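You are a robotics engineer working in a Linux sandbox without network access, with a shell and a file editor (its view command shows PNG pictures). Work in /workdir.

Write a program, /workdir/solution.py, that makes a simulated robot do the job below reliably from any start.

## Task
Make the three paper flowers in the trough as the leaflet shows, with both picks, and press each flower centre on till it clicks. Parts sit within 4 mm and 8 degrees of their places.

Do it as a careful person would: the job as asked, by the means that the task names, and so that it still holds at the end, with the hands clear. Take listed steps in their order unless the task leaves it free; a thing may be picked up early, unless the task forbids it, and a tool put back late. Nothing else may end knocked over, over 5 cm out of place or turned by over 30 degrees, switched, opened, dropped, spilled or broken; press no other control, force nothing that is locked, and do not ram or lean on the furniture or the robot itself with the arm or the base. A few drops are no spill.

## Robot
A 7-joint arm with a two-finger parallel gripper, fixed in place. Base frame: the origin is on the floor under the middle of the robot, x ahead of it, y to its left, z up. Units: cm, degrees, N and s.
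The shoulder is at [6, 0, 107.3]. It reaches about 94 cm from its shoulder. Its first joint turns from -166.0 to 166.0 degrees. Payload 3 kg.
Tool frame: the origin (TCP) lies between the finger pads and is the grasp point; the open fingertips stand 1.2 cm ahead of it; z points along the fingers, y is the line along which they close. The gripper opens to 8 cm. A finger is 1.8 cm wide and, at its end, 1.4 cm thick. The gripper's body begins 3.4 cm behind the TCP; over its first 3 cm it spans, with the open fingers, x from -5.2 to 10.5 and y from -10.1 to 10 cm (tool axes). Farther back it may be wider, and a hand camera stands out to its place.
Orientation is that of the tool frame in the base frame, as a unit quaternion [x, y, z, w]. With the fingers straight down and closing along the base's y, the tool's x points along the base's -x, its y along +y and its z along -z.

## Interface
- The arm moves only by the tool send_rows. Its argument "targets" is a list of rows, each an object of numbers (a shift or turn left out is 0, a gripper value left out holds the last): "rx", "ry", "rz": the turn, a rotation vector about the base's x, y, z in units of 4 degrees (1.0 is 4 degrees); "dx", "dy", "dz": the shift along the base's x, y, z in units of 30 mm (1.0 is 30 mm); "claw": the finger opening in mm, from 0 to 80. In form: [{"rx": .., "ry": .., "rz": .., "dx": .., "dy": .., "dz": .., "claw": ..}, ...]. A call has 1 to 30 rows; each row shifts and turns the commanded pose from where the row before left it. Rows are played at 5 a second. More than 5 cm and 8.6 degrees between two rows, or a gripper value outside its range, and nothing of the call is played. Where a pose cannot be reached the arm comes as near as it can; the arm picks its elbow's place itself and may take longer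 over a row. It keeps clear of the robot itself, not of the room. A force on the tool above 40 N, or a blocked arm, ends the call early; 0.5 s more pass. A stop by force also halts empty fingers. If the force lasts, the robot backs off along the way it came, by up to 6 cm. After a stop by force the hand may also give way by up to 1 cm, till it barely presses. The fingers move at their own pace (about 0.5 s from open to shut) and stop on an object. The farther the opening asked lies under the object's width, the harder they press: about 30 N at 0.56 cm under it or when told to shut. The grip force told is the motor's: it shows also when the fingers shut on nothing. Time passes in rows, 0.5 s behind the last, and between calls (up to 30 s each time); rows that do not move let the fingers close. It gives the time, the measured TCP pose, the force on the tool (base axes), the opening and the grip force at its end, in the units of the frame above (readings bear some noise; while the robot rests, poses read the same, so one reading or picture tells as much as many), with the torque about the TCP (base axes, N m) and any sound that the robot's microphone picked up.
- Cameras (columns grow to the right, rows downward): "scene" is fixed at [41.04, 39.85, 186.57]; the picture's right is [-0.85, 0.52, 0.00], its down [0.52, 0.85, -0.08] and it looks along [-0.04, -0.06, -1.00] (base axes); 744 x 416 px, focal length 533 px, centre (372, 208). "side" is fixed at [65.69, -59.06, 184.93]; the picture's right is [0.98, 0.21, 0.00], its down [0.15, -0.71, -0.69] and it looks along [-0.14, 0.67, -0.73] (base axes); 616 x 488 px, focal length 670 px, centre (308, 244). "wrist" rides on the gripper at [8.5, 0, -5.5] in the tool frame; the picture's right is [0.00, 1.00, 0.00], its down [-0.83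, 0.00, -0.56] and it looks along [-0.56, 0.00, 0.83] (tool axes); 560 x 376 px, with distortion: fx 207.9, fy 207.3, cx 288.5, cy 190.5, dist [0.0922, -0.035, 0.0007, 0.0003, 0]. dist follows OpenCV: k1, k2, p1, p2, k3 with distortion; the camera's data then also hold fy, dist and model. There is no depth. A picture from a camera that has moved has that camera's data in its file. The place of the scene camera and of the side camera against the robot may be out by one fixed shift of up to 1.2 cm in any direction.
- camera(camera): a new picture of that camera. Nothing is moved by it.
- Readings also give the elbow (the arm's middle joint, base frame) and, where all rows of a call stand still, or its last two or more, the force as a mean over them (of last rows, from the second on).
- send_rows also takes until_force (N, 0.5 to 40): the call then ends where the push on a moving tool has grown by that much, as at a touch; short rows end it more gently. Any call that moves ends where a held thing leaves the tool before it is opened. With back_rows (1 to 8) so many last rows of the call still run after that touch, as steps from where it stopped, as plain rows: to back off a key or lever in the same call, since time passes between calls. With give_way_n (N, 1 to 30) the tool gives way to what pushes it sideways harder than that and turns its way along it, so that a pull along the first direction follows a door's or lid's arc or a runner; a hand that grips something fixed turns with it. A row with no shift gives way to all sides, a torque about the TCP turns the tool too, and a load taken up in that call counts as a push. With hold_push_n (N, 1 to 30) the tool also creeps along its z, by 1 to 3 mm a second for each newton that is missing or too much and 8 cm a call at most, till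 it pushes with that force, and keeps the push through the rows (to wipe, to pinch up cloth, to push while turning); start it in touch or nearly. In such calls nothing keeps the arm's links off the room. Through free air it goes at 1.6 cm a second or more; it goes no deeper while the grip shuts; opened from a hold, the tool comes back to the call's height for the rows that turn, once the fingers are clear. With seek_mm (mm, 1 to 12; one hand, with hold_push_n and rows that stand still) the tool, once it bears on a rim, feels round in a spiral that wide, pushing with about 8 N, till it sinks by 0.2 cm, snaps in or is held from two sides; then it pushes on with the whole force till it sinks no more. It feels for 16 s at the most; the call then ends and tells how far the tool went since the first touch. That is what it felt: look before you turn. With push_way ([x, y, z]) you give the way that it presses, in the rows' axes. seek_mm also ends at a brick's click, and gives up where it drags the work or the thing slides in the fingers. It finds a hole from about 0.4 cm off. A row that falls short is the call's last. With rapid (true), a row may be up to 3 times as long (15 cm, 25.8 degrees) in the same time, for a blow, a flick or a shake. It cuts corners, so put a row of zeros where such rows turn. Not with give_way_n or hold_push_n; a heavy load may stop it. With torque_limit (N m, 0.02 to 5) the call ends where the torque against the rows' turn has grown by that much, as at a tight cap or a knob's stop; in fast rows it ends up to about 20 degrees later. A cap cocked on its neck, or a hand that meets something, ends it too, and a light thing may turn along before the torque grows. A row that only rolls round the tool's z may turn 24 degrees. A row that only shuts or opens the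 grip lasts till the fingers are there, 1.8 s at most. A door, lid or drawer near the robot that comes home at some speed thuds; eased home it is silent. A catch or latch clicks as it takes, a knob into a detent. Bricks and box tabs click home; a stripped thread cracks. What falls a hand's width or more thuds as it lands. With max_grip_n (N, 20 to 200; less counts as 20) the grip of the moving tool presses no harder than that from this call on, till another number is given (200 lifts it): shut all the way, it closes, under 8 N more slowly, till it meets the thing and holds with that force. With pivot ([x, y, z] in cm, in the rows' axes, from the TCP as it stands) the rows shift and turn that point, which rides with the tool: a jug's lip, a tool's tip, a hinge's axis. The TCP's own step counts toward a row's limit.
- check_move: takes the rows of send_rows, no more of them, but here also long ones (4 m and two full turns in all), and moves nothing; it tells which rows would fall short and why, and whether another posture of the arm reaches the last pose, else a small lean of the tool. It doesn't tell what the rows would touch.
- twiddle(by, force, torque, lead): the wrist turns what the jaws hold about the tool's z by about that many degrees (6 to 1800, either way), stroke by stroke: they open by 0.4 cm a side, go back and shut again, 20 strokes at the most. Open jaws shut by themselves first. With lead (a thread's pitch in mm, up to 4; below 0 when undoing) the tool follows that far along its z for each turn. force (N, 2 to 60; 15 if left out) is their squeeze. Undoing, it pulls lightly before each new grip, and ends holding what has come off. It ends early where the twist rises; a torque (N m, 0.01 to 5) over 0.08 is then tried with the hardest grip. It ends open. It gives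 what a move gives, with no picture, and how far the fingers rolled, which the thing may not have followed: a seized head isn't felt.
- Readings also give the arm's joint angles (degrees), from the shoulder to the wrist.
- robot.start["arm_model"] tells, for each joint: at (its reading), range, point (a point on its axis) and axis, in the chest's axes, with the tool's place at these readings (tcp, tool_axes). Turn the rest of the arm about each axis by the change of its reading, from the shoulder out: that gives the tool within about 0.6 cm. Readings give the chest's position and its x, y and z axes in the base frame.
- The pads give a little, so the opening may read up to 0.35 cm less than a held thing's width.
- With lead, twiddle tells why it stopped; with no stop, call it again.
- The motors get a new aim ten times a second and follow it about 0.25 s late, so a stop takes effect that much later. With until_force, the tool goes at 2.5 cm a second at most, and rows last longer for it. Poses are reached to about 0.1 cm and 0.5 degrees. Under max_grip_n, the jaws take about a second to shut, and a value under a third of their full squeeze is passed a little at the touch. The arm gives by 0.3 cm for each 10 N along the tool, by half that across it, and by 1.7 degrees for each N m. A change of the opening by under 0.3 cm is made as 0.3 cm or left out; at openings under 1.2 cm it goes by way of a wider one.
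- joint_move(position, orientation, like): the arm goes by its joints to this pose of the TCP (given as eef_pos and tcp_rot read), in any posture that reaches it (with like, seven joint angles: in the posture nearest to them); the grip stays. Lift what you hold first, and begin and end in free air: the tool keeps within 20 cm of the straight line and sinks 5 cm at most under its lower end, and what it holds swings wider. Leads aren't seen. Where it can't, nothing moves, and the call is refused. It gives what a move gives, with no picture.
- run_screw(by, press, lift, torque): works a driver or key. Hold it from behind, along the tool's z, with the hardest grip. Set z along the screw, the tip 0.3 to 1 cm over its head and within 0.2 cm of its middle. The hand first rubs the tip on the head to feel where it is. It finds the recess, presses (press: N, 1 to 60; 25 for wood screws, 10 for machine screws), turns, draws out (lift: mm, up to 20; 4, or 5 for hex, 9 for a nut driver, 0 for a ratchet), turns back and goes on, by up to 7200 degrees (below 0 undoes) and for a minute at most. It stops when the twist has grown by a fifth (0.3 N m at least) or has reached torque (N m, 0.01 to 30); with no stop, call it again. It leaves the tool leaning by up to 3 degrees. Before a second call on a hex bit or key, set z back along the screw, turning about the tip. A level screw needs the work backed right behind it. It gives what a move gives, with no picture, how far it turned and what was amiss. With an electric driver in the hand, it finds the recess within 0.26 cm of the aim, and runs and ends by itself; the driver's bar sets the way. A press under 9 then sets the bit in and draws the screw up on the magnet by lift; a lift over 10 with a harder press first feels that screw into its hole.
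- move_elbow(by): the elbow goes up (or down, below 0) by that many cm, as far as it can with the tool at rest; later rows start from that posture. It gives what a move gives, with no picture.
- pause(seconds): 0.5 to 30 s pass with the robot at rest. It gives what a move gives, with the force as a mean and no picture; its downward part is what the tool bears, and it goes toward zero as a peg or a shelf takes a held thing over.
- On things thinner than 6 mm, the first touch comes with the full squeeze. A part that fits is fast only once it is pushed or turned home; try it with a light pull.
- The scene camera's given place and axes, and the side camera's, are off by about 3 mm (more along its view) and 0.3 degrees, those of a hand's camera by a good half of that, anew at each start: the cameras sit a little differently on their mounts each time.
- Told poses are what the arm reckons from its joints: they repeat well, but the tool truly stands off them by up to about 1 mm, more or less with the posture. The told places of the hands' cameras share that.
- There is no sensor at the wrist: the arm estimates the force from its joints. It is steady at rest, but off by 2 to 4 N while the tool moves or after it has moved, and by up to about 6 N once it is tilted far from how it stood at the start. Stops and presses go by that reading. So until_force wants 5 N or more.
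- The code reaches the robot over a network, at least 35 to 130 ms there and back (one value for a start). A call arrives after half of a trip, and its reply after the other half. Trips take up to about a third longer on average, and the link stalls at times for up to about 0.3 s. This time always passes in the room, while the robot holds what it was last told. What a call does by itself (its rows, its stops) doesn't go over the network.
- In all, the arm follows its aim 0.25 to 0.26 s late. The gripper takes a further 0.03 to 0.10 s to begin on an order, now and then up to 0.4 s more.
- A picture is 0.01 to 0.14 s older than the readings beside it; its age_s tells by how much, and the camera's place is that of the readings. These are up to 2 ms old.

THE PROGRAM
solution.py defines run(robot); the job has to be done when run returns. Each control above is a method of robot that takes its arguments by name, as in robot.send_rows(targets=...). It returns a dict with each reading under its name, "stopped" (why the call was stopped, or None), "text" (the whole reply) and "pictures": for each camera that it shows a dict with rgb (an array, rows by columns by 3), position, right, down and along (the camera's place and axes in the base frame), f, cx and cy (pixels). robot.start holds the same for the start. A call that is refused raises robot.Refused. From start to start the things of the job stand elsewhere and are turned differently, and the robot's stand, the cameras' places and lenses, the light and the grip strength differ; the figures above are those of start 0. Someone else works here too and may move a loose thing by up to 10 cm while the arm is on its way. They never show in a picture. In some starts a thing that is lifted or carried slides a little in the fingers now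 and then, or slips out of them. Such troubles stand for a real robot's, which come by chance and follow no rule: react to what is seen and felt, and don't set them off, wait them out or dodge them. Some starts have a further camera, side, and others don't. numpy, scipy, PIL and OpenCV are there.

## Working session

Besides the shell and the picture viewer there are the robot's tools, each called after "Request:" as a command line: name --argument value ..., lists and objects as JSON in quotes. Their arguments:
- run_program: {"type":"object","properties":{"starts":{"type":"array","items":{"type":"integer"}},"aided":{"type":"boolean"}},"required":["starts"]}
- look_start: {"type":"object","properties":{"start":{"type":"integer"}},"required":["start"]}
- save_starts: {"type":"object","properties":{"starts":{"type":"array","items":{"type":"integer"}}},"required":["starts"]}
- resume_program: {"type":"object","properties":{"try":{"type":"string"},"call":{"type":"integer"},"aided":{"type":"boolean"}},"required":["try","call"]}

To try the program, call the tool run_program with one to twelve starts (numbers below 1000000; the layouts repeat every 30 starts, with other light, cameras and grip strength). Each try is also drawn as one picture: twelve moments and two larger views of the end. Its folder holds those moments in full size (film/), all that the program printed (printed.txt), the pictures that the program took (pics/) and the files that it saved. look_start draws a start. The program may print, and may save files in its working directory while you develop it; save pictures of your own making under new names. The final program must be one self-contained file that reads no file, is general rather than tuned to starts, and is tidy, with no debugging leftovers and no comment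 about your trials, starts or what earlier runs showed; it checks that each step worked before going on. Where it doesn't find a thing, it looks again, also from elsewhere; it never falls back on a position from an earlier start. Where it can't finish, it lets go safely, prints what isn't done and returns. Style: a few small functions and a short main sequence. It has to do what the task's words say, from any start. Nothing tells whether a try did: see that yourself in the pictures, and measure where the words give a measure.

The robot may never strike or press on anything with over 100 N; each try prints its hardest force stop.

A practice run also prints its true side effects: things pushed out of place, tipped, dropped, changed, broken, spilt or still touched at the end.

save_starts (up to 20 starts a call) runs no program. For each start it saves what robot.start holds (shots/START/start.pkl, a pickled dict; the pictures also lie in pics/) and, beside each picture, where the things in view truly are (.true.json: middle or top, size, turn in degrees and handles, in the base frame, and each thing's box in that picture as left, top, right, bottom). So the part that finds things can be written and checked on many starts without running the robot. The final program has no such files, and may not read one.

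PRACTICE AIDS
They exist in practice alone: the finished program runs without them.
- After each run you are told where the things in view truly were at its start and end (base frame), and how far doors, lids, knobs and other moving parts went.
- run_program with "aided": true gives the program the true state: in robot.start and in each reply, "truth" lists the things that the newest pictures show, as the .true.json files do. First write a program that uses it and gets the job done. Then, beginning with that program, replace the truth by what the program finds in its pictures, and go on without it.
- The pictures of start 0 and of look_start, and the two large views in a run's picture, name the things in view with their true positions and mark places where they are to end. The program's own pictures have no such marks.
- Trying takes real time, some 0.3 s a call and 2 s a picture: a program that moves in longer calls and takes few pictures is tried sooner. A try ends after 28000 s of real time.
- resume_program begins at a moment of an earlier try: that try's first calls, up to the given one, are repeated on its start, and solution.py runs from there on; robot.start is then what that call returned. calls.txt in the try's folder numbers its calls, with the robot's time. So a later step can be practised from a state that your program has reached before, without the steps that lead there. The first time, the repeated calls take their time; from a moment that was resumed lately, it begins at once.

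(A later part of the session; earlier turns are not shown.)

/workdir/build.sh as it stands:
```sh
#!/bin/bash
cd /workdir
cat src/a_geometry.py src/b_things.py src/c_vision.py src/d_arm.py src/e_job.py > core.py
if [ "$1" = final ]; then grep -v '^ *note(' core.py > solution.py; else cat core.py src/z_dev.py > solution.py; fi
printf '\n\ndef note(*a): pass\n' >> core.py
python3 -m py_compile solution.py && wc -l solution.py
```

Request:
resume_program --try "060_start213" --call 627 --aided true

```text
start 213: the program ran to its end; ended at 1001 s after 206 calls; force stops 0; side effects: none; picture: runs/065_start213/film.png
truly, at the start (base frame, cm): flower trough middle [53.8, 40.3, 77.4], turned 171.0 degrees; short stem middle [77.0, 22.0, 79.9], turned -46.0 degrees; leaf pair middle [31.0, 46.7, 76.7], turned -55.0 degrees; large petal ring middle [37.5, 65.0, 76.9], turned -45.0 degrees; small petal ring middle [37.1, 52.6, 76.8], turned -45.0 degrees; long stem middle [81.5, 17.3, 81.4], turned -46.0 degrees; leaf pair middle [25.0, 52.7, 76.7], turned -40.0 degrees; large petal ring middle [31.5, 71.1, 76.9], turned -45.0 degrees; small petal ring middle [31.1, 58.7, 76.8], turned -45.0 degrees; medium stem middle [72.5, 26.6, 80.6], turned -46.0 degrees; leaf pair middle [19.1, 58.8, 76.7], turned -25.0 degrees; large petal ring middle [43.5, 58.9, 76.9], turned -45.0 degrees; small petal ring middle [25.2, 64.7, 76.8], turned -45.0 degrees; heart pick middle [73.0, 13.2, 78.3], turned -46.0 degrees; butterfly pick middle [67.7, 18.6, 78.3], turned -46.0 degrees; flower centre middle [90.7, 11.9, 75.8], turned -64.0 degrees
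truly, at the end (base frame, cm): flower trough middle [53.8, 40.3, 77.4], turned 171.0 degrees; short stem middle [61.1, 38.6, 81.5], turned -67.0 degrees; leaf pair middle [61.1, 38.6, 81.5], turned 11.0 degrees; large petal ring middle [61.1, 38.5, 83.9], turned -129.0 degrees; small petal ring middle [61.1, 38.6, 84.7], turned -129.0 degrees; long stem middle [53.7, 39.7, 83.0], turned -10.0 degrees; leaf pair middle [53.7, 39.7, 81.5], turned -169.0 degrees; large petal ring middle [53.7, 39.8, 86.9], turned -81.0 degrees; small petal ring middle [53.7, 39.8, 87.7], turned -54.0 degrees; medium stem middle [46.3, 40.9, 82.2], turned 20.0 degrees; leaf pair middle [46.3, 40.9, 81.5], turned -170.0 degrees; large petal ring middle [46.4, 41.0, 85.4], turned 24.0 degrees; small petal ring middle [46.4, 40.8, 86.2], turned -48.0 degrees; heart pick middle [57.8, 41.7, 79.9], turned -9.0 degrees; butterfly pick middle [50.4, 42.9, 79.9], turned -10.0 degrees; flower centre middle [61.1, 38.6, 85.9], turned 1.0 degrees
calls 206 pics 31 cpu 40 done 15
```

```bash
cd /workdir && ./build.sh && cp -r src src_v67
```

```text
1543 solution.py
```

Request:
run_program --starts '[192,193,194,195,196,197,198,199,200,201,202,203]'

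```text
start 192: the program ran to its end; ended at 968 s after 756 calls; force stops 0; side effects: none; picture: runs/066_start192/film.png
truly, at the start (base frame, cm): flower trough middle [43.8, 37.1, 77.4], turned 129.0 degrees; short stem middle [72.9, 25.1, 79.9], turned -46.0 degrees; leaf pair middle [24.3, 52.0, 76.7], turned -57.0 degrees; large petal ring middle [31.4, 70.1, 76.9], turned -47.0 degrees; small petal ring middle [30.6, 57.7, 76.8], turned -47.0 degrees; long stem middle [77.4, 20.5, 81.4], turned -46.0 degrees; leaf pair middle [18.5, 58.2, 76.7], turned -42.0 degrees; large petal ring middle [25.7, 76.3, 76.9], turned -47.0 degrees; small petal ring middle [24.8, 64.0, 76.8], turned -47.0 degrees; medium stem middle [68.3, 29.8, 80.6], turned -46.0 degrees; leaf pair middle [12.8, 64.5, 76.7], turned -27.0 degrees; large petal ring middle [37.2, 63.8, 76.9], turned -47.0 degrees; small petal ring middle [19.1, 70.2, 76.8], turned -47.0 degrees; heart pick middle [68.9, 16.3, 78.3], turned -46.0 degrees; butterfly pick middle [63.6, 21.7, 78.3], turned -46.0 degrees; flower centre middle [72.4, 11.7, 76.3], turned -135.0 degrees
truly, at the end (base frame, cm): flower trough middle [43.8, 37.1, 77.4], turned 129.0 degrees; short stem middle [48.0, 30.8, 81.5], turned 9.0 degrees; leaf pair middle [48.0, 30.8, 81.5], turned -28.0 degrees; large petal ring middle [48.0, 30.8, 83.9], turned -51.0 degrees; small petal ring middle [48.0, 30.8, 84.7], turned -50.0 degrees; long stem middle [43.3, 36.7, 83.0], turned -21.0 degrees; leaf pair middle [43.3, 36.7, 81.5], turned -31.0 degrees; large petal ring middle [43.3, 36.7, 86.9], turned -51.0 degrees; small petal ring middle [43.4, 36.7, 87.7], turned -96.0 degrees; medium stem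 middle [38.6, 42.5, 82.2], turned -6.0 degrees; leaf pair middle [38.7, 42.5, 81.5], turned -31.0 degrees; large petal ring middle [38.8, 42.5, 85.4], turned -15.0 degrees; small petal ring middle [38.7, 42.5, 86.2], turned -87.0 degrees; heart pick middle [47.7, 35.4, 79.9], turned -51.0 degrees; butterfly pick middle [43.0, 41.2, 79.9], turned -51.0 degrees; flower centre middle [48.0, 30.8, 85.9], turned -151.0 degrees
Trying again: the green leaves is not in the hand
calls 756 pics 194 cpu 89 done 17

start 193: the program ran to its end; ended at 961 s after 733 calls; force stops 0; side effects: none; picture: runs/066_start193/film.png
truly, at the start (base frame, cm): flower trough middle [48.9, 39.6, 77.4], turned 8.0 degrees; short stem middle [77.9, 24.0, 79.9], turned -50.0 degrees; leaf pair middle [31.0, 46.6, 76.7], turned -50.0 degrees; large petal ring middle [35.7, 65.5, 76.9], turned -40.0 degrees; small petal ring middle [36.5, 53.2, 76.8], turned -40.0 degrees; long stem middle [82.1, 19.0, 81.4], turned -50.0 degrees; leaf pair middle [24.5, 52.1, 76.7], turned -35.0 degrees; large petal ring middle [29.2, 70.9, 76.9], turned -40.0 degrees; small petal ring middle [29.9, 58.6, 76.8], turned -40.0 degrees; medium stem middle [73.8, 29.0, 80.6], turned -50.0 degrees; leaf pair middle [18.0, 57.5, 76.7], turned -20.0 degrees; large petal ring middle [42.3, 60.0, 76.9], turned -40.0 degrees; small petal ring middle [23.5, 64.0, 76.8], turned -40.0 degrees; heart pick middle [73.2, 15.5, 78.3], turned -50.0 degrees; butterfly pick middle [68.4, 21.3, 78.3], turned -50.0 degrees; flower centre middle [72.0, 0.8, 76.3], turned 175.0 degrees
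truly, at the end (base frame, cm): flower trough middle [48.9, 39.6, 77.4], turned 8.0 degrees; short stem middle [41.4, 39.1, 81.5], turned 37.0 degrees; leaf pair middle [41.4, 39.1, 81.5], turned -151.0 degrees; large petal ring middle [41.4, 39.1, 83.9], turned 9.0 degrees; small petal ring middle [41.5, 39.1, 84.7], turned -171.0 degrees; long stem middle [48.9, 40.2, 83.0], turned 9.0 degrees; leaf pair middle [48.9, 40.2, 81.5], turned -152.0 degrees; large petal ring middle [48.9, 40.2, 86.9], turned -98.0 degrees; small petal ring middle [48.9, 40.3, 87.7], turned -36.0 degrees; medium stem middle [56.3, 41.3, 82.2], turned -51.0 degrees; leaf pair middle [56.3, 41.3, 81.5], turned -151.0 degrees; large petal ring middle [56.2, 41.3, 85.4], turned -136.0 degrees; small petal ring middle [56.3, 41.3, 86.2], turned -64.0 degrees; heart pick middle [45.5, 37.1, 79.9], turned 8.0 degrees; butterfly pick middle [53.0, 38.2, 79.9], turned 8.0 degrees; flower centre middle [41.4, 39.1, 85.9], turned -131.0 degrees
Trying again: the red pick did not go in
calls 733 pics 185 cpu 83 done 17

start 194: the program ran to its end; ended at 16 s after 21 calls; force stops 0; side effects: none; picture: runs/066_start194/film.png
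truly, at the start (base frame, cm): flower trough middle [51.9, 45.1, 77.4], turned 144.0 degrees; short stem middle [77.6, 30.5, 79.9], turned -39.0 degrees; leaf pair middle [27.7, 53.0, 76.7], turned -63.0 degrees; large petal ring middle [36.4, 70.4, 76.9], turned -53.0 degrees; small petal ring middle [34.4, 58.2, 76.8], turned -53.0 degrees; long stem middle [82.7, 26.4, 81.4], turned -39.0 degrees; leaf pair middle [22.5, 59.8, 76.7], turned -48.0 degrees; large petal ring middle [31.3, 77.1, 76.9], turned -53.0 degrees; small petal ring middle [29.3, 64.9, 76.8], turned -53.0 degrees; medium stem middle [72.6, 34.6, 80.6], turned -39.0 degrees; leaf pair middle [17.4, 66.5, 76.7], turned -33.0 degrees; large petal ring middle [41.7, 63.6, 76.9], turned -53.0 degrees; small petal ring middle [24.2, 71.7, 76.8], turned -53.0 degrees; heart pick middle [74.7, 21.3, 78.3], turned -39.0 degrees; butterfly pick middle [68.9, 26.0, 78.3], turned -39.0 degrees; flower centre middle [79.3, 14.8, 76.3], turned 143.0 degrees
truly, at the end (base frame, cm): flower trough middle [51.9, 45.1, 77.4], turned 144.0 degrees; short stem middle [77.6, 30.5, 79.9], turned -39.0 degrees; leaf pair middle [27.7, 53.0, 76.7], turned -63.0 degrees; large petal ring middle [36.4, 70.4, 76.9], turned -53.0 degrees; small petal ring middle [34.4, 58.2, 76.8], turned -53.0 degrees; long stem middle [82.7, 26.4, 81.4], turned -39.0 degrees; leaf pair middle [22.5, 59.8, 76.7], turned -48.0 degrees; large petal ring middle [31.3, 77.1, 76.9], turned -53.0 degrees; small petal ring middle [29.3, 64.9, 76.8], turned -53.0 degrees; medium stem middle [72.6, 34.6, 80.6], turned -39.0 degrees; leaf pair middle [17.4, 66.5, 76.7], turned -33.0 degrees; large petal ring middle [41.7, 63.6, 76.9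], turned -53.0 degrees; small petal ring middle [24.2, 71.7, 76.8], turned -53.0 degrees; heart pick middle [74.7, 21.3, 78.3], turned -39.0 degrees; butterfly pick middle [68.9, 26.0, 78.3], turned -39.0 degrees; flower centre middle [79.3, 14.8, 76.3], turned 143.0 degrees
Not done (the trays and the trough were not all found): red pick, teal pick, dark green stem, light brown stem, light green stem, green leaves, green leaves, green leaves, pink ring, yellow ring, blue ring, white ring, orange ring, purple ring, yellow centre, brown centre, cream centre
calls 21 pics 10 cpu 1 done 0

start 195: the program ran to its end; ended at 969 s after 727 calls; force stops 0; side effects: none; picture: runs/066_start195/film.png
truly, at the start (base frame, cm): flower trough middle [53.4, 32.9, 77.4], turned 163.0 degrees; short stem middle [80.7, 19.1, 79.9], turned -45.0 degrees; leaf pair middle [34.7, 42.9, 76.7], turned -55.0 degrees; large petal ring middle [40.9, 61.3, 76.9], turned -45.0 degrees; small petal ring middle [40.6, 49.0, 76.8], turned -45.0 degrees; long stem middle [85.3, 14.5, 81.4], turned -45.0 degrees; leaf pair middle [28.6, 48.9, 76.7], turned -40.0 degrees; large petal ring middle [34.8, 67.3, 76.9], turned -45.0 degrees; small petal ring middle [34.6, 54.9, 76.8], turned -45.0 degrees; medium stem middle [76.1, 23.7, 80.6], turned -45.0 degrees; leaf pair middle [22.6, 54.8, 76.7], turned -25.0 degrees; large petal ring middle [47.0, 55.3, 76.9], turned -45.0 degrees; small petal ring middle [28.6, 60.8, 76.8], turned -45.0 degrees; heart pick middle [76.8, 10.3, 78.3], turned -45.0 degrees; butterfly pick middle [71.5, 15.6, 78.3], turned -45.0 degrees; flower centre middle [67.5, 0.1, 76.3], turned 3.0 degrees
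truly, at the end (base frame, cm): flower trough middle [53.4, 32.9, 77.4], turned 163.0 degrees; short stem middle [60.4, 30.2, 81.5], turned -91.0 degrees; leaf pair middle [60.4, 30.2, 81.5], turned 3.0 degrees; large petal ring middle [60.4, 30.2, 83.9], turned -136.0 degrees; small petal ring middle [60.4, 30.1, 84.7], turned 164.0 degrees; long stem middle [53.2, 32.3, 83.0], turned 0.0 degrees; leaf pair middle [53.2, 32.3, 81.5], turned -179.0 degrees; large petal ring middle [53.3, 32.4, 86.9], turned -87.0 degrees; small petal ring middle [53.3, 32.4, 87.7], turned -62.0 degrees; medium stem middle [46.0, 34.5, 82.2], turned 14.0 degrees; leaf pair middle [46.0, 34.4, 81.5], turned -176.0 degrees; large petal ring middle [46.1, 34.4, 85.4], turned -53.0 degrees; small petal ring middle [46.1, 34.5, 86.2], turned -51.0 degrees; heart pick middle [57.5, 33.8, 79.9], turned -17.0 degrees; butterfly pick middle [50.4, 35.9, 79.9], turned -17.0 degrees; flower centre middle [60.4, 30.2, 85.9], turned 43.0 degrees
Trying again: the white ring did not go on
calls 727 pics 179 cpu 77 done 17

start 196: the program ran to its end; ended at 887 s after 723 calls; force stops 0; side effects: none; picture: runs/066_start196/film.png
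truly, at the start (base frame, cm): flower trough middle [38.4, 32.1, 77.4], turned -50.0 degrees; short stem middle [69.7, 21.6, 79.9], turned -42.0 degrees; leaf pair middle [20.4, 47.3, 76.7], turned -58.0 degrees; large petal ring middle [27.7, 65.3, 76.9], turned -48.0 degrees; small petal ring middle [26.7, 53.0, 76.8], turned -48.0 degrees; long stem middle [74.6, 17.2, 81.4], turned -42.0 degrees; leaf pair middle [14.7, 53.6, 76.7], turned -43.0 degrees; large petal ring middle [22.0, 71.6, 76.9], turned -48.0 degrees; small petal ring middle [21.0, 59.3, 76.8], turned -48.0 degrees; medium stem middle [64.9, 25.9, 80.6], turned -42.0 degrees; leaf pair middle [9.0, 59.9, 76.7], turned -28.0 degrees; large petal ring middle [33.5, 59.0, 76.9], turned -48.0 degrees; small petal ring middle [15.4, 65.5, 76.8], turned -48.0 degrees; heart pick middle [66.3, 12.5, 78.3], turned -42.0 degrees; butterfly pick middle [60.7, 17.6, 78.3], turned -42.0 degrees; flower centre middle [75.3, 20.2, 76.3], turned 112.0 degrees
truly, at the end (base frame, cm): flower trough middle [38.4, 32.1, 77.4], turned -50.0 degrees; short stem middle [34.0, 38.3, 81.5], turned -5.0 degrees; leaf pair middle [34.0, 38.2, 81.5], turned 150.0 degrees; large petal ring middle [34.0, 38.3, 83.9], turned -50.0 degrees; small petal ring middle [34.0, 38.3, 84.7], turned -50.0 degrees; long stem middle [38.8, 32.5, 83.0], turned -6.0 degrees; leaf pair middle [38.8, 32.5, 81.5], turned -31.0 degrees; large petal ring middle [38.9, 32.5, 86.9], turned -122.0 degrees; small petal ring middle [38.9, 32.5, 87.7], turned -95.0 degrees; medium stem middle [43.6, 26.8, 82.2], turned -36.0 degrees; leaf pair middle [43.6, 26.8, 81.5], turned -31.0 degrees; large petal ring middle [43.7, 26.7, 85.4],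 turned -50.0 degrees; small petal ring middle [43.6, 26.7, 86.2], turned -123.0 degrees; heart pick middle [34.4, 33.7, 79.9], turned -50.0 degrees; butterfly pick middle [39.3, 28.0, 79.9], turned -50.0 degrees; flower centre middle [34.0, 38.3, 85.9], turned 169.0 degrees
calls 723 pics 173 cpu 80 done 17

start 197: the program ran to its end; ended at 915 s after 762 calls; force stops 0; side effects: none; picture: runs/066_start197/film.png
truly, at the start (base frame, cm): flower trough middle [49.1, 50.6, 77.4], turned -126.0 degrees; short stem middle [77.0, 32.3, 79.9], turned -42.0 degrees; leaf pair middle [28.9, 53.3, 76.7], turned -58.0 degrees; large petal ring middle [36.1, 71.3, 76.9], turned -48.0 degrees; small petal ring middle [35.2, 59.0, 76.8], turned -48.0 degrees; long stem middle [81.9, 27.9, 81.4], turned -42.0 degrees; leaf pair middle [23.2, 59.5, 76.7], turned -43.0 degrees; large petal ring middle [30.4, 77.6, 76.9], turned -48.0 degrees; small petal ring middle [29.5, 65.3, 76.8], turned -48.0 degrees; medium stem middle [72.1, 36.6, 80.6], turned -42.0 degrees; leaf pair middle [17.5, 65.8, 76.7], turned -28.0 degrees; large petal ring middle [41.9, 65.0, 76.9], turned -48.0 degrees; small petal ring middle [23.8, 71.5, 76.8], turned -48.0 degrees; heart pick middle [73.6, 23.2, 78.3], turned -42.0 degrees; butterfly pick middle [68.0, 28.2, 78.3], turned -42.0 degrees; flower centre middle [61.1, 20.5, 76.3], turned -137.0 degrees
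truly, at the end (base frame, cm): flower trough middle [49.1, 50.6, 77.4], turned -126.0 degrees; short stem middle [54.0, 56.3, 81.5], turned -7.0 degrees; leaf pair middle [54.0, 56.3, 81.5], turned -104.0 degrees; large petal ring middle [54.0, 56.3, 83.9], turned -126.0 degrees; small petal ring middle [54.0, 56.3, 84.7], turned -66.0 degrees; long stem middle [49.6, 50.2, 83.0], turned 9.0 degrees; leaf pair middle [49.6, 50.2, 81.5], turned -106.0 degrees; large petal ring middle [49.6, 50.2, 86.9], turned -90.0 degrees; small petal ring middle [49.6, 50.3, 87.7], turned -36.0 degrees; medium stem middle [45.2, 44.1, 82.2], turned -36.0 degrees; leaf pair middle [45.2, 44.2, 81.5], turned -105.0 degrees; large petal ring middle [45.2, 44.1, 85.4], turned -126.0 degrees; small petal ring middle [45.3, 44.2, 86.2], turned -54.0 degrees; heart pick middle [49.7, 54.7, 79.9], turned 54.0 degrees; butterfly pick middle [45.3, 48.7, 79.9], turned 53.0 degrees; flower centre middle [54.0, 56.3, 85.9], turned -112.0 degrees
calls 762 pics 179 cpu 79 done 17

start 198: the program ran to its end; ended at 1004 s after 878 calls; force stops 0; side effects: none; picture: runs/066_start198/film.png
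truly, at the start (base frame, cm): flower trough middle [46.7, 42.1, 77.4], turned -124.0 degrees; short stem middle [77.9, 30.3, 79.9], turned -43.0 degrees; leaf pair middle [26.8, 59.4, 76.7], turned -55.0 degrees; large petal ring middle [33.1, 77.8, 76.9], turned -45.0 degrees; small petal ring middle [32.8, 65.4, 76.8], turned -45.0 degrees; long stem middle [82.7, 25.9, 81.4], turned -43.0 degrees; leaf pair middle [20.8, 65.4, 76.7], turned -40.0 degrees; large petal ring middle [27.1, 83.8, 76.9], turned -45.0 degrees; small petal ring middle [26.8, 71.4, 76.8], turned -45.0 degrees; medium stem middle [73.2, 34.8, 80.6], turned -43.0 degrees; leaf pair middle [14.7, 71.4, 76.7], turned -25.0 degrees; large petal ring middle [39.2, 71.7, 76.9], turned -45.0 degrees; small petal ring middle [20.8, 77.4, 76.8], turned -45.0 degrees; heart pick middle [74.3, 21.4, 78.3], turned -43.0 degrees; butterfly pick middle [68.9, 26.5, 78.3], turned -43.0 degrees; flower centre middle [63.9, 11.9, 76.3], turned 104.0 degrees
truly, at the end (base frame, cm): flower trough middle [46.8, 42.1, 77.4], turned -124.0 degrees; short stem middle [51.4, 48.0, 81.5], turned -19.0 degrees; leaf pair middle [51.4, 48.0, 81.5], turned -103.0 degrees; large petal ring middle [51.4, 47.9, 83.9], turned -5.0 degrees; small petal ring middle [51.4, 48.0, 84.7], turned -64.0 degrees; long stem middle [47.3, 41.8, 83.0], turned 11.0 degrees; leaf pair middle [47.3, 41.8, 81.5], turned -103.0 degrees; large petal ring middle [47.2, 41.8, 86.9], turned -51.0 degrees; small petal ring middle [47.2, 41.8, 87.7], turned -78.0 degrees; medium stem middle [43.1, 35.6, 82.2], turned -33.0 degrees; leaf pair middle [43.0, 35.6, 81.5], turned -103.0 degrees; large petal ring middle [43.0, 35.5, 85.4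], turned -123.0 degrees; small petal ring middle [43.1, 35.6, 86.2], turned -51.0 degrees; heart pick middle [47.2, 46.3, 79.9], turned 56.0 degrees; butterfly pick middle [43.0, 40.1, 79.9], turned 56.0 degrees; flower centre middle [51.4, 48.0, 85.9], turned 148.0 degrees
calls 878 pics 180 cpu 78 done 17

start 199: the program ran to its end; ended at 985 s after 855 calls; force stops 0; side effects: none; picture: runs/066_start199/film.png
truly, at the start (base frame, cm): flower trough middle [58.3, 39.9, 77.4], turned -81.0 degrees; short stem middle [83.9, 22.6, 79.9], turned -53.0 degrees; leaf pair middle [36.6, 47.2, 76.7], turned -53.0 degrees; large petal ring middle [42.4, 65.8, 76.9], turned -43.0 degrees; small petal ring middle [42.4, 53.4, 76.8], turned -43.0 degrees; long stem middle [87.8, 17.4, 81.4], turned -53.0 degrees; leaf pair middle [30.4, 53.0, 76.7], turned -38.0 degrees; large petal ring middle [36.2, 71.6, 76.9], turned -43.0 degrees; small petal ring middle [36.2, 59.2, 76.8], turned -43.0 degrees; medium stem middle [79.9, 27.8, 80.6], turned -53.0 degrees; leaf pair middle [24.2, 58.9, 76.7], turned -23.0 degrees; large petal ring middle [48.6, 59.9, 76.9], turned -43.0 degrees; small petal ring middle [30.1, 65.0, 76.8], turned -43.0 degrees; heart pick middle [78.8, 14.4, 78.3], turned -53.0 degrees; butterfly pick middle [74.3, 20.3, 78.3], turned -53.0 degrees; flower centre middle [90.3, 9.4, 76.3], turned -115.0 degrees
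truly, at the end (base frame, cm): flower trough middle [58.3, 39.9, 77.4], turned -81.0 degrees; short stem middle [57.8, 47.3, 81.5], turned -27.0 degrees; leaf pair middle [57.7, 47.3, 81.5], turned -61.0 degrees; large petal ring middle [57.8, 47.4, 83.9], turned -80.0 degrees; small petal ring middle [57.8, 47.4, 84.7], turned -81.0 degrees; long stem middle [58.9, 39.9, 83.0], turned 20.0 degrees; leaf pair middle [58.9, 39.9, 81.5], turned -62.0 degrees; large petal ring middle [58.9, 40.0, 86.9], turned -81.0 degrees; small petal ring middle [58.9, 40.0, 87.7], turned -36.0 degrees; medium stem middle [60.0, 32.5, 82.2], turned 7.0 degrees; leaf pair middle [60.0, 32.6, 81.5], turned -61.0 degrees; large petal ring middle [60.0, 32.5, 85.4], turned -82.0 degrees; small petal ring middle [60.0, 32.5, 86.2], turned -81.0 degrees; heart pick middle [55.7, 43.3, 79.9], turned -81.0 degrees; butterfly pick middle [56.9, 35.8, 79.9], turned -81.0 degrees; flower centre middle [57.8, 47.4, 85.9], turned -50.0 degrees
calls 855 pics 186 cpu 98 done 17

start 200: the program ran to its end; ended at 983 s after 817 calls; force stops 0; side effects: none; picture: runs/066_start200/film.png
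truly, at the start (base frame, cm): flower trough middle [50.7, 39.9, 77.4], turned 55.0 degrees; short stem middle [80.7, 19.1, 79.9], turned -45.0 degrees; leaf pair middle [31.4, 44.3, 76.7], turned -56.0 degrees; large petal ring middle [38.0, 62.6, 76.9], turned -46.0 degrees; small petal ring middle [37.5, 50.3, 76.8], turned -46.0 degrees; long stem middle [85.3, 14.5, 81.4], turned -45.0 degrees; leaf pair middle [25.5, 50.4, 76.7], turned -41.0 degrees; large petal ring middle [32.0, 68.7, 76.9], turned -46.0 degrees; small petal ring middle [31.6, 56.3, 76.8], turned -46.0 degrees; medium stem middle [76.1, 23.7, 80.6], turned -45.0 degrees; leaf pair middle [19.5, 56.5, 76.7], turned -26.0 degrees; large petal ring middle [44.0, 56.5, 76.9], turned -46.0 degrees; small petal ring middle [25.7, 62.4, 76.8], turned -46.0 degrees; heart pick middle [76.8, 10.3, 78.3], turned -45.0 degrees; butterfly pick middle [71.5, 15.6, 78.3], turned -45.0 degrees; flower centre middle [85.3, 4.9, 76.3], turned -157.0 degrees
truly, at the end (base frame, cm): flower trough middle [50.7, 39.9, 77.4], turned 55.0 degrees; short stem middle [45.9, 34.1, 81.5], turned -51.0 degrees; leaf pair middle [45.9, 34.1, 81.5], turned -104.0 degrees; large petal ring middle [45.9, 34.1, 83.9], turned -65.0 degrees; small petal ring middle [45.9, 34.1, 84.7], turned -66.0 degrees; long stem middle [50.2, 40.2, 83.0], turned 5.0 degrees; leaf pair middle [50.2, 40.2, 81.5], turned -104.0 degrees; large petal ring middle [50.1, 40.2, 86.9], turned -125.0 degrees; small petal ring middle [50.1, 40.2, 87.7], turned -35.0 degrees; medium stem middle [54.5, 46.3, 82.2], turned -21.0 degrees; leaf pair middle [54.4, 46.3, 81.5], turned -105.0 degrees; large petal ring middle [54.5, 46.2, 85.4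], turned -88.0 degrees; small petal ring middle [54.5, 46.2, 86.2], turned -88.0 degrees; heart pick middle [50.2, 35.6, 79.9], turned 55.0 degrees; butterfly pick middle [54.5, 41.8, 79.9], turned 55.0 degrees; flower centre middle [45.9, 34.1, 85.9], turned -72.0 degrees
calls 817 pics 186 cpu 89 done 17

start 201: the program ran to its end; ended at 1173 s after 1008 calls; force stops 0; side effects: none; picture: runs/066_start201/film.png
truly, at the start (base frame, cm): flower trough middle [49.0, 37.5, 77.4], turned -126.0 degrees; short stem middle [76.2, 16.6, 79.9], turned -44.0 degrees; leaf pair middle [30.1, 40.6, 76.7], turned -55.0 degrees; large petal ring middle [36.6, 58.9, 76.9], turned -45.0 degrees; small petal ring middle [36.2, 46.6, 76.8], turned -45.0 degrees; long stem middle [80.8, 12.0, 81.4], turned -44.0 degrees; leaf pair middle [24.2, 46.6, 76.7], turned -40.0 degrees; large petal ring middle [30.6, 65.0, 76.9], turned -45.0 degrees; small petal ring middle [30.2, 52.6, 76.8], turned -45.0 degrees; medium stem middle [71.5, 21.1, 80.6], turned -44.0 degrees; leaf pair middle [18.2, 52.6, 76.7], turned -25.0 degrees; large petal ring middle [42.6, 52.8, 76.9], turned -45.0 degrees; small petal ring middle [24.2, 58.6, 76.8], turned -45.0 degrees; heart pick middle [72.4, 7.7, 78.3], turned -44.0 degrees; butterfly pick middle [67.0, 12.9, 78.3], turned -44.0 degrees; flower centre middle [81.9, 27.8, 75.8], turned 164.0 degrees
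truly, at the end (base frame, cm): flower trough middle [49.0, 37.5, 77.4], turned -126.0 degrees; short stem middle [53.8, 43.2, 81.5], turned -21.0 degrees; leaf pair middle [53.8, 43.3, 81.5], turned -105.0 degrees; large petal ring middle [53.8, 43.2, 83.9], turned -126.0 degrees; small petal ring middle [53.9, 43.2, 84.7], turned -67.0 degrees; long stem middle [49.5, 37.2, 83.0], turned -4.0 degrees; leaf pair middle [49.5, 37.2, 81.5], turned -107.0 degrees; large petal ring middle [49.5, 37.2, 86.9], turned -90.0 degrees; small petal ring middle [49.5, 37.2, 87.7], turned -37.0 degrees; medium stem middle [45.1, 31.0, 82.2], turned -35.0 degrees; leaf pair middle [45.1, 31.1, 81.5], turned -104.0 degrees; large petal ring middle [45.1, 31.0, 85.4], turned -125.0 degrees; small petal ring middle [45.2, 31.0, 86.2], turned -53.0 degrees; heart pick middle [49.6, 41.7, 79.9], turned 55.0 degrees; butterfly pick middle [45.2, 35.6, 79.9], turned 54.0 degrees; flower centre middle [53.9, 43.2, 85.9], turned -72.0 degrees
calls 1008 pics 205 cpu 117 done 17

start 202: the program ran to its end; ended at 980 s after 734 calls; force stops 0; side effects: none; picture: runs/066_start202/film.png
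truly, at the start (base frame, cm): flower trough middle [47.6, 36.0, 77.4], turned 57.0 degrees; short stem middle [67.0, 26.5, 79.9], turned -42.0 degrees; leaf pair middle [18.8, 49.5, 76.7], turned -57.0 degrees; large petal ring middle [25.8, 67.7, 76.9], turned -47.0 degrees; small petal ring middle [25.1, 55.3, 76.8], turned -47.0 degrees; long stem middle [71.8, 22.2, 81.4], turned -42.0 degrees; leaf pair middle [13.0, 55.7, 76.7], turned -42.0 degrees; large petal ring middle [20.0, 73.9, 76.9], turned -47.0 degrees; small petal ring middle [19.3, 61.5, 76.8], turned -47.0 degrees; medium stem middle [62.1, 30.9, 80.6], turned -42.0 degrees; leaf pair middle [7.2, 61.9, 76.7], turned -27.0 degrees; large petal ring middle [31.7, 61.4, 76.9], turned -47.0 degrees; small petal ring middle [13.5, 67.7, 76.8], turned -47.0 degrees; heart pick middle [63.5, 17.5, 78.3], turned -42.0 degrees; butterfly pick middle [58.0, 22.5, 78.3], turned -42.0 degrees; flower centre middle [67.2, 12.2, 76.3], turned -132.0 degrees
truly, at the end (base frame, cm): flower trough middle [47.6, 36.0, 77.4], turned 57.0 degrees; short stem middle [43.1, 30.0, 81.5], turned -48.0 degrees; leaf pair middle [43.1, 30.0, 81.5], turned -102.0 degrees; large petal ring middle [43.1, 30.0, 83.9], turned -62.0 degrees; small petal ring middle [43.1, 30.0, 84.7], turned -62.0 degrees; long stem middle [47.1, 36.3, 83.0], turned -16.0 degrees; leaf pair middle [47.1, 36.3, 81.5], turned -101.0 degrees; large petal ring middle [47.1, 36.4, 86.9], turned -122.0 degrees; small petal ring middle [47.1, 36.3, 87.7], turned -77.0 degrees; medium stem middle [51.2, 42.7, 82.2], turned -29.0 degrees; leaf pair middle [51.2, 42.7, 81.5], turned -102.0 degrees; large petal ring middle [51.2, 42.6, 85.4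], turned -86.0 degrees; small petal ring middle [51.2, 42.6, 86.2], turned -87.0 degrees; heart pick middle [47.3, 31.8, 79.9], turned 57.0 degrees; butterfly pick middle [51.3, 38.1, 79.9], turned 57.0 degrees; flower centre middle [43.1, 30.0, 85.9], turned -149.0 degrees
calls 734 pics 179 cpu 80 done 17

start 203: the program ran to its end; ended at 1037 s after 797 calls; force stops 0; side effects: none; picture: runs/066_start203/film.png
truly, at the start (base frame, cm): flower trough middle [55.7, 35.9, 77.4], turned 149.0 degrees; short stem middle [82.4, 19.9, 79.9], turned -43.0 degrees; leaf pair middle [30.8, 45.4, 76.7], turned -52.0 degrees; large petal ring middle [36.2, 64.1, 76.9], turned -42.0 degrees; small petal ring middle [36.5, 51.7, 76.8], turned -42.0 degrees; long stem middle [87.2, 15.6, 81.4], turned -43.0 degrees; leaf pair middle [24.5, 51.1, 76.7], turned -37.0 degrees; large petal ring middle [29.9, 69.8, 76.9], turned -42.0 degrees; small petal ring middle [30.2, 57.4, 76.8], turned -42.0 degrees; medium stem middle [77.7, 24.3, 80.6], turned -43.0 degrees; leaf pair middle [18.2, 56.7, 76.7], turned -22.0 degrees; large petal ring middle [42.6, 58.3, 76.9], turned -42.0 degrees; small petal ring middle [23.9, 63.0, 76.8], turned -42.0 degrees; heart pick middle [78.9, 10.9, 78.3], turned -43.0 degrees; butterfly pick middle [73.4, 16.0, 78.3], turned -43.0 degrees; flower centre middle [74.1, 9.0, 76.3], turned 23.0 degrees
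truly, at the end (base frame, cm): flower trough middle [55.7, 35.9, 77.4], turned 149.0 degrees; short stem middle [61.8, 31.5, 81.5], turned 69.0 degrees; leaf pair middle [61.8, 31.5, 81.5], turned -11.0 degrees; large petal ring middle [61.8, 31.5, 83.9], turned -30.0 degrees; small petal ring middle [61.8, 31.6, 84.7], turned -30.0 degrees; long stem middle [55.4, 35.4, 83.0], turned -2.0 degrees; leaf pair middle [55.4, 35.4, 81.5], turned 169.0 degrees; large petal ring middle [55.4, 35.4, 86.9], turned -65.0 degrees; small petal ring middle [55.4, 35.4, 87.7], turned -74.0 degrees; medium stem middle [49.0, 39.2, 82.2], turned -22.0 degrees; leaf pair middle [49.0, 39.2, 81.5], turned 170.0 degrees; large petal ring middle [49.0, 39.2, 85.4], turned 5.0 degrees; small petal ring middle [49.0, 39.2, 86.2], turned -66.0 degrees; heart pick middle [59.9, 35.7, 79.9], turned -31.0 degrees; butterfly pick middle [53.5, 39.5, 79.9], turned -31.0 degrees; flower centre middle [61.8, 31.5, 85.9], turned 82.0 degrees
calls 797 pics 186 cpu 85 done 17
```

```bash
cd /workdir; cut -c1-160 runs/066_start194/log.txt; ls runs/066_start194/pics | head -30; python3 - <<'EOF'
import cv2,glob,numpy as np
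f=sorted(glob.glob('runs/066_start194/pics/*_wrist.png'))
ims=[cv2.imread(x) for x in f[2:9:2]]
cv2.imwrite('tmp/v.png',np.vstack([np.hstack(ims[:2]),np.hstack(ims[2:4])]))
EOF
```

```text
    #2 t3 n1 [ 30.1   29.52 113.01] h51 j-25 e[0.09 0.06 0.01] F[1.4, -0.3, -0.1] gap 7.99 0.0
    #6 t6 n1 [ 29.99  29.56 121.98] h51 j-24 e[-0.02  0.1  -0.02] F[-1.2, -0.4, -0.9] gap 7.99 0.1
    #10 t8 n1 [ 36.29  37.19 120.06] h51 j-36 e[-0.03 -0.02  0.06] F[-0.5, 0.1, 0.0] gap 7.99 0.1
    #14 t11 n1 [ 22.36  36.51 120.04] h66 j-25 e[-0.02  0.02  0.04] F[-0.5, -0.4, 0.3] gap 7.99 0.1
    #18 t14 n1 [ 38.42  23.4  120.06] h36 j-16 e[-0.01 -0.01  0.06] F[-0.1, 0.2, 0.7] gap 7.99 0.1
CRASH Traceback (most recent call last):
  File "solution.py", line 1467, in run
    job.survey()
    ~~~~~~~~~~^^
  File "solution.py", line 863, in survey
    raise Trouble('the trays and the trough were not all found')
<run_path>.Trouble: the trays and the trough were not all found

    #21 t16 n1 [ 38.42  23.4  120.05] h36 j-16 e[-0.01 -0.01  0.05] F[0.0, 0.0, 0.8] gap 7.99 0.0
000_scene.json
000_scene.png
000_side.json
000_side.png
000_wrist.json
000_wrist.png
003_wrist.json
003_wrist.png
004_wrist.json
004_wrist.png
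008_wrist.json
008_wrist.png
009_wrist.json
009_wrist.png
012_wrist.json
012_wrist.png
013_wrist.json
013_wrist.png
017_wrist.json
017_wrist.png
018_wrist.json
018_wrist.png
021_wrist.json
021_wrist.png
022_wrist.json
022_wrist.png
```

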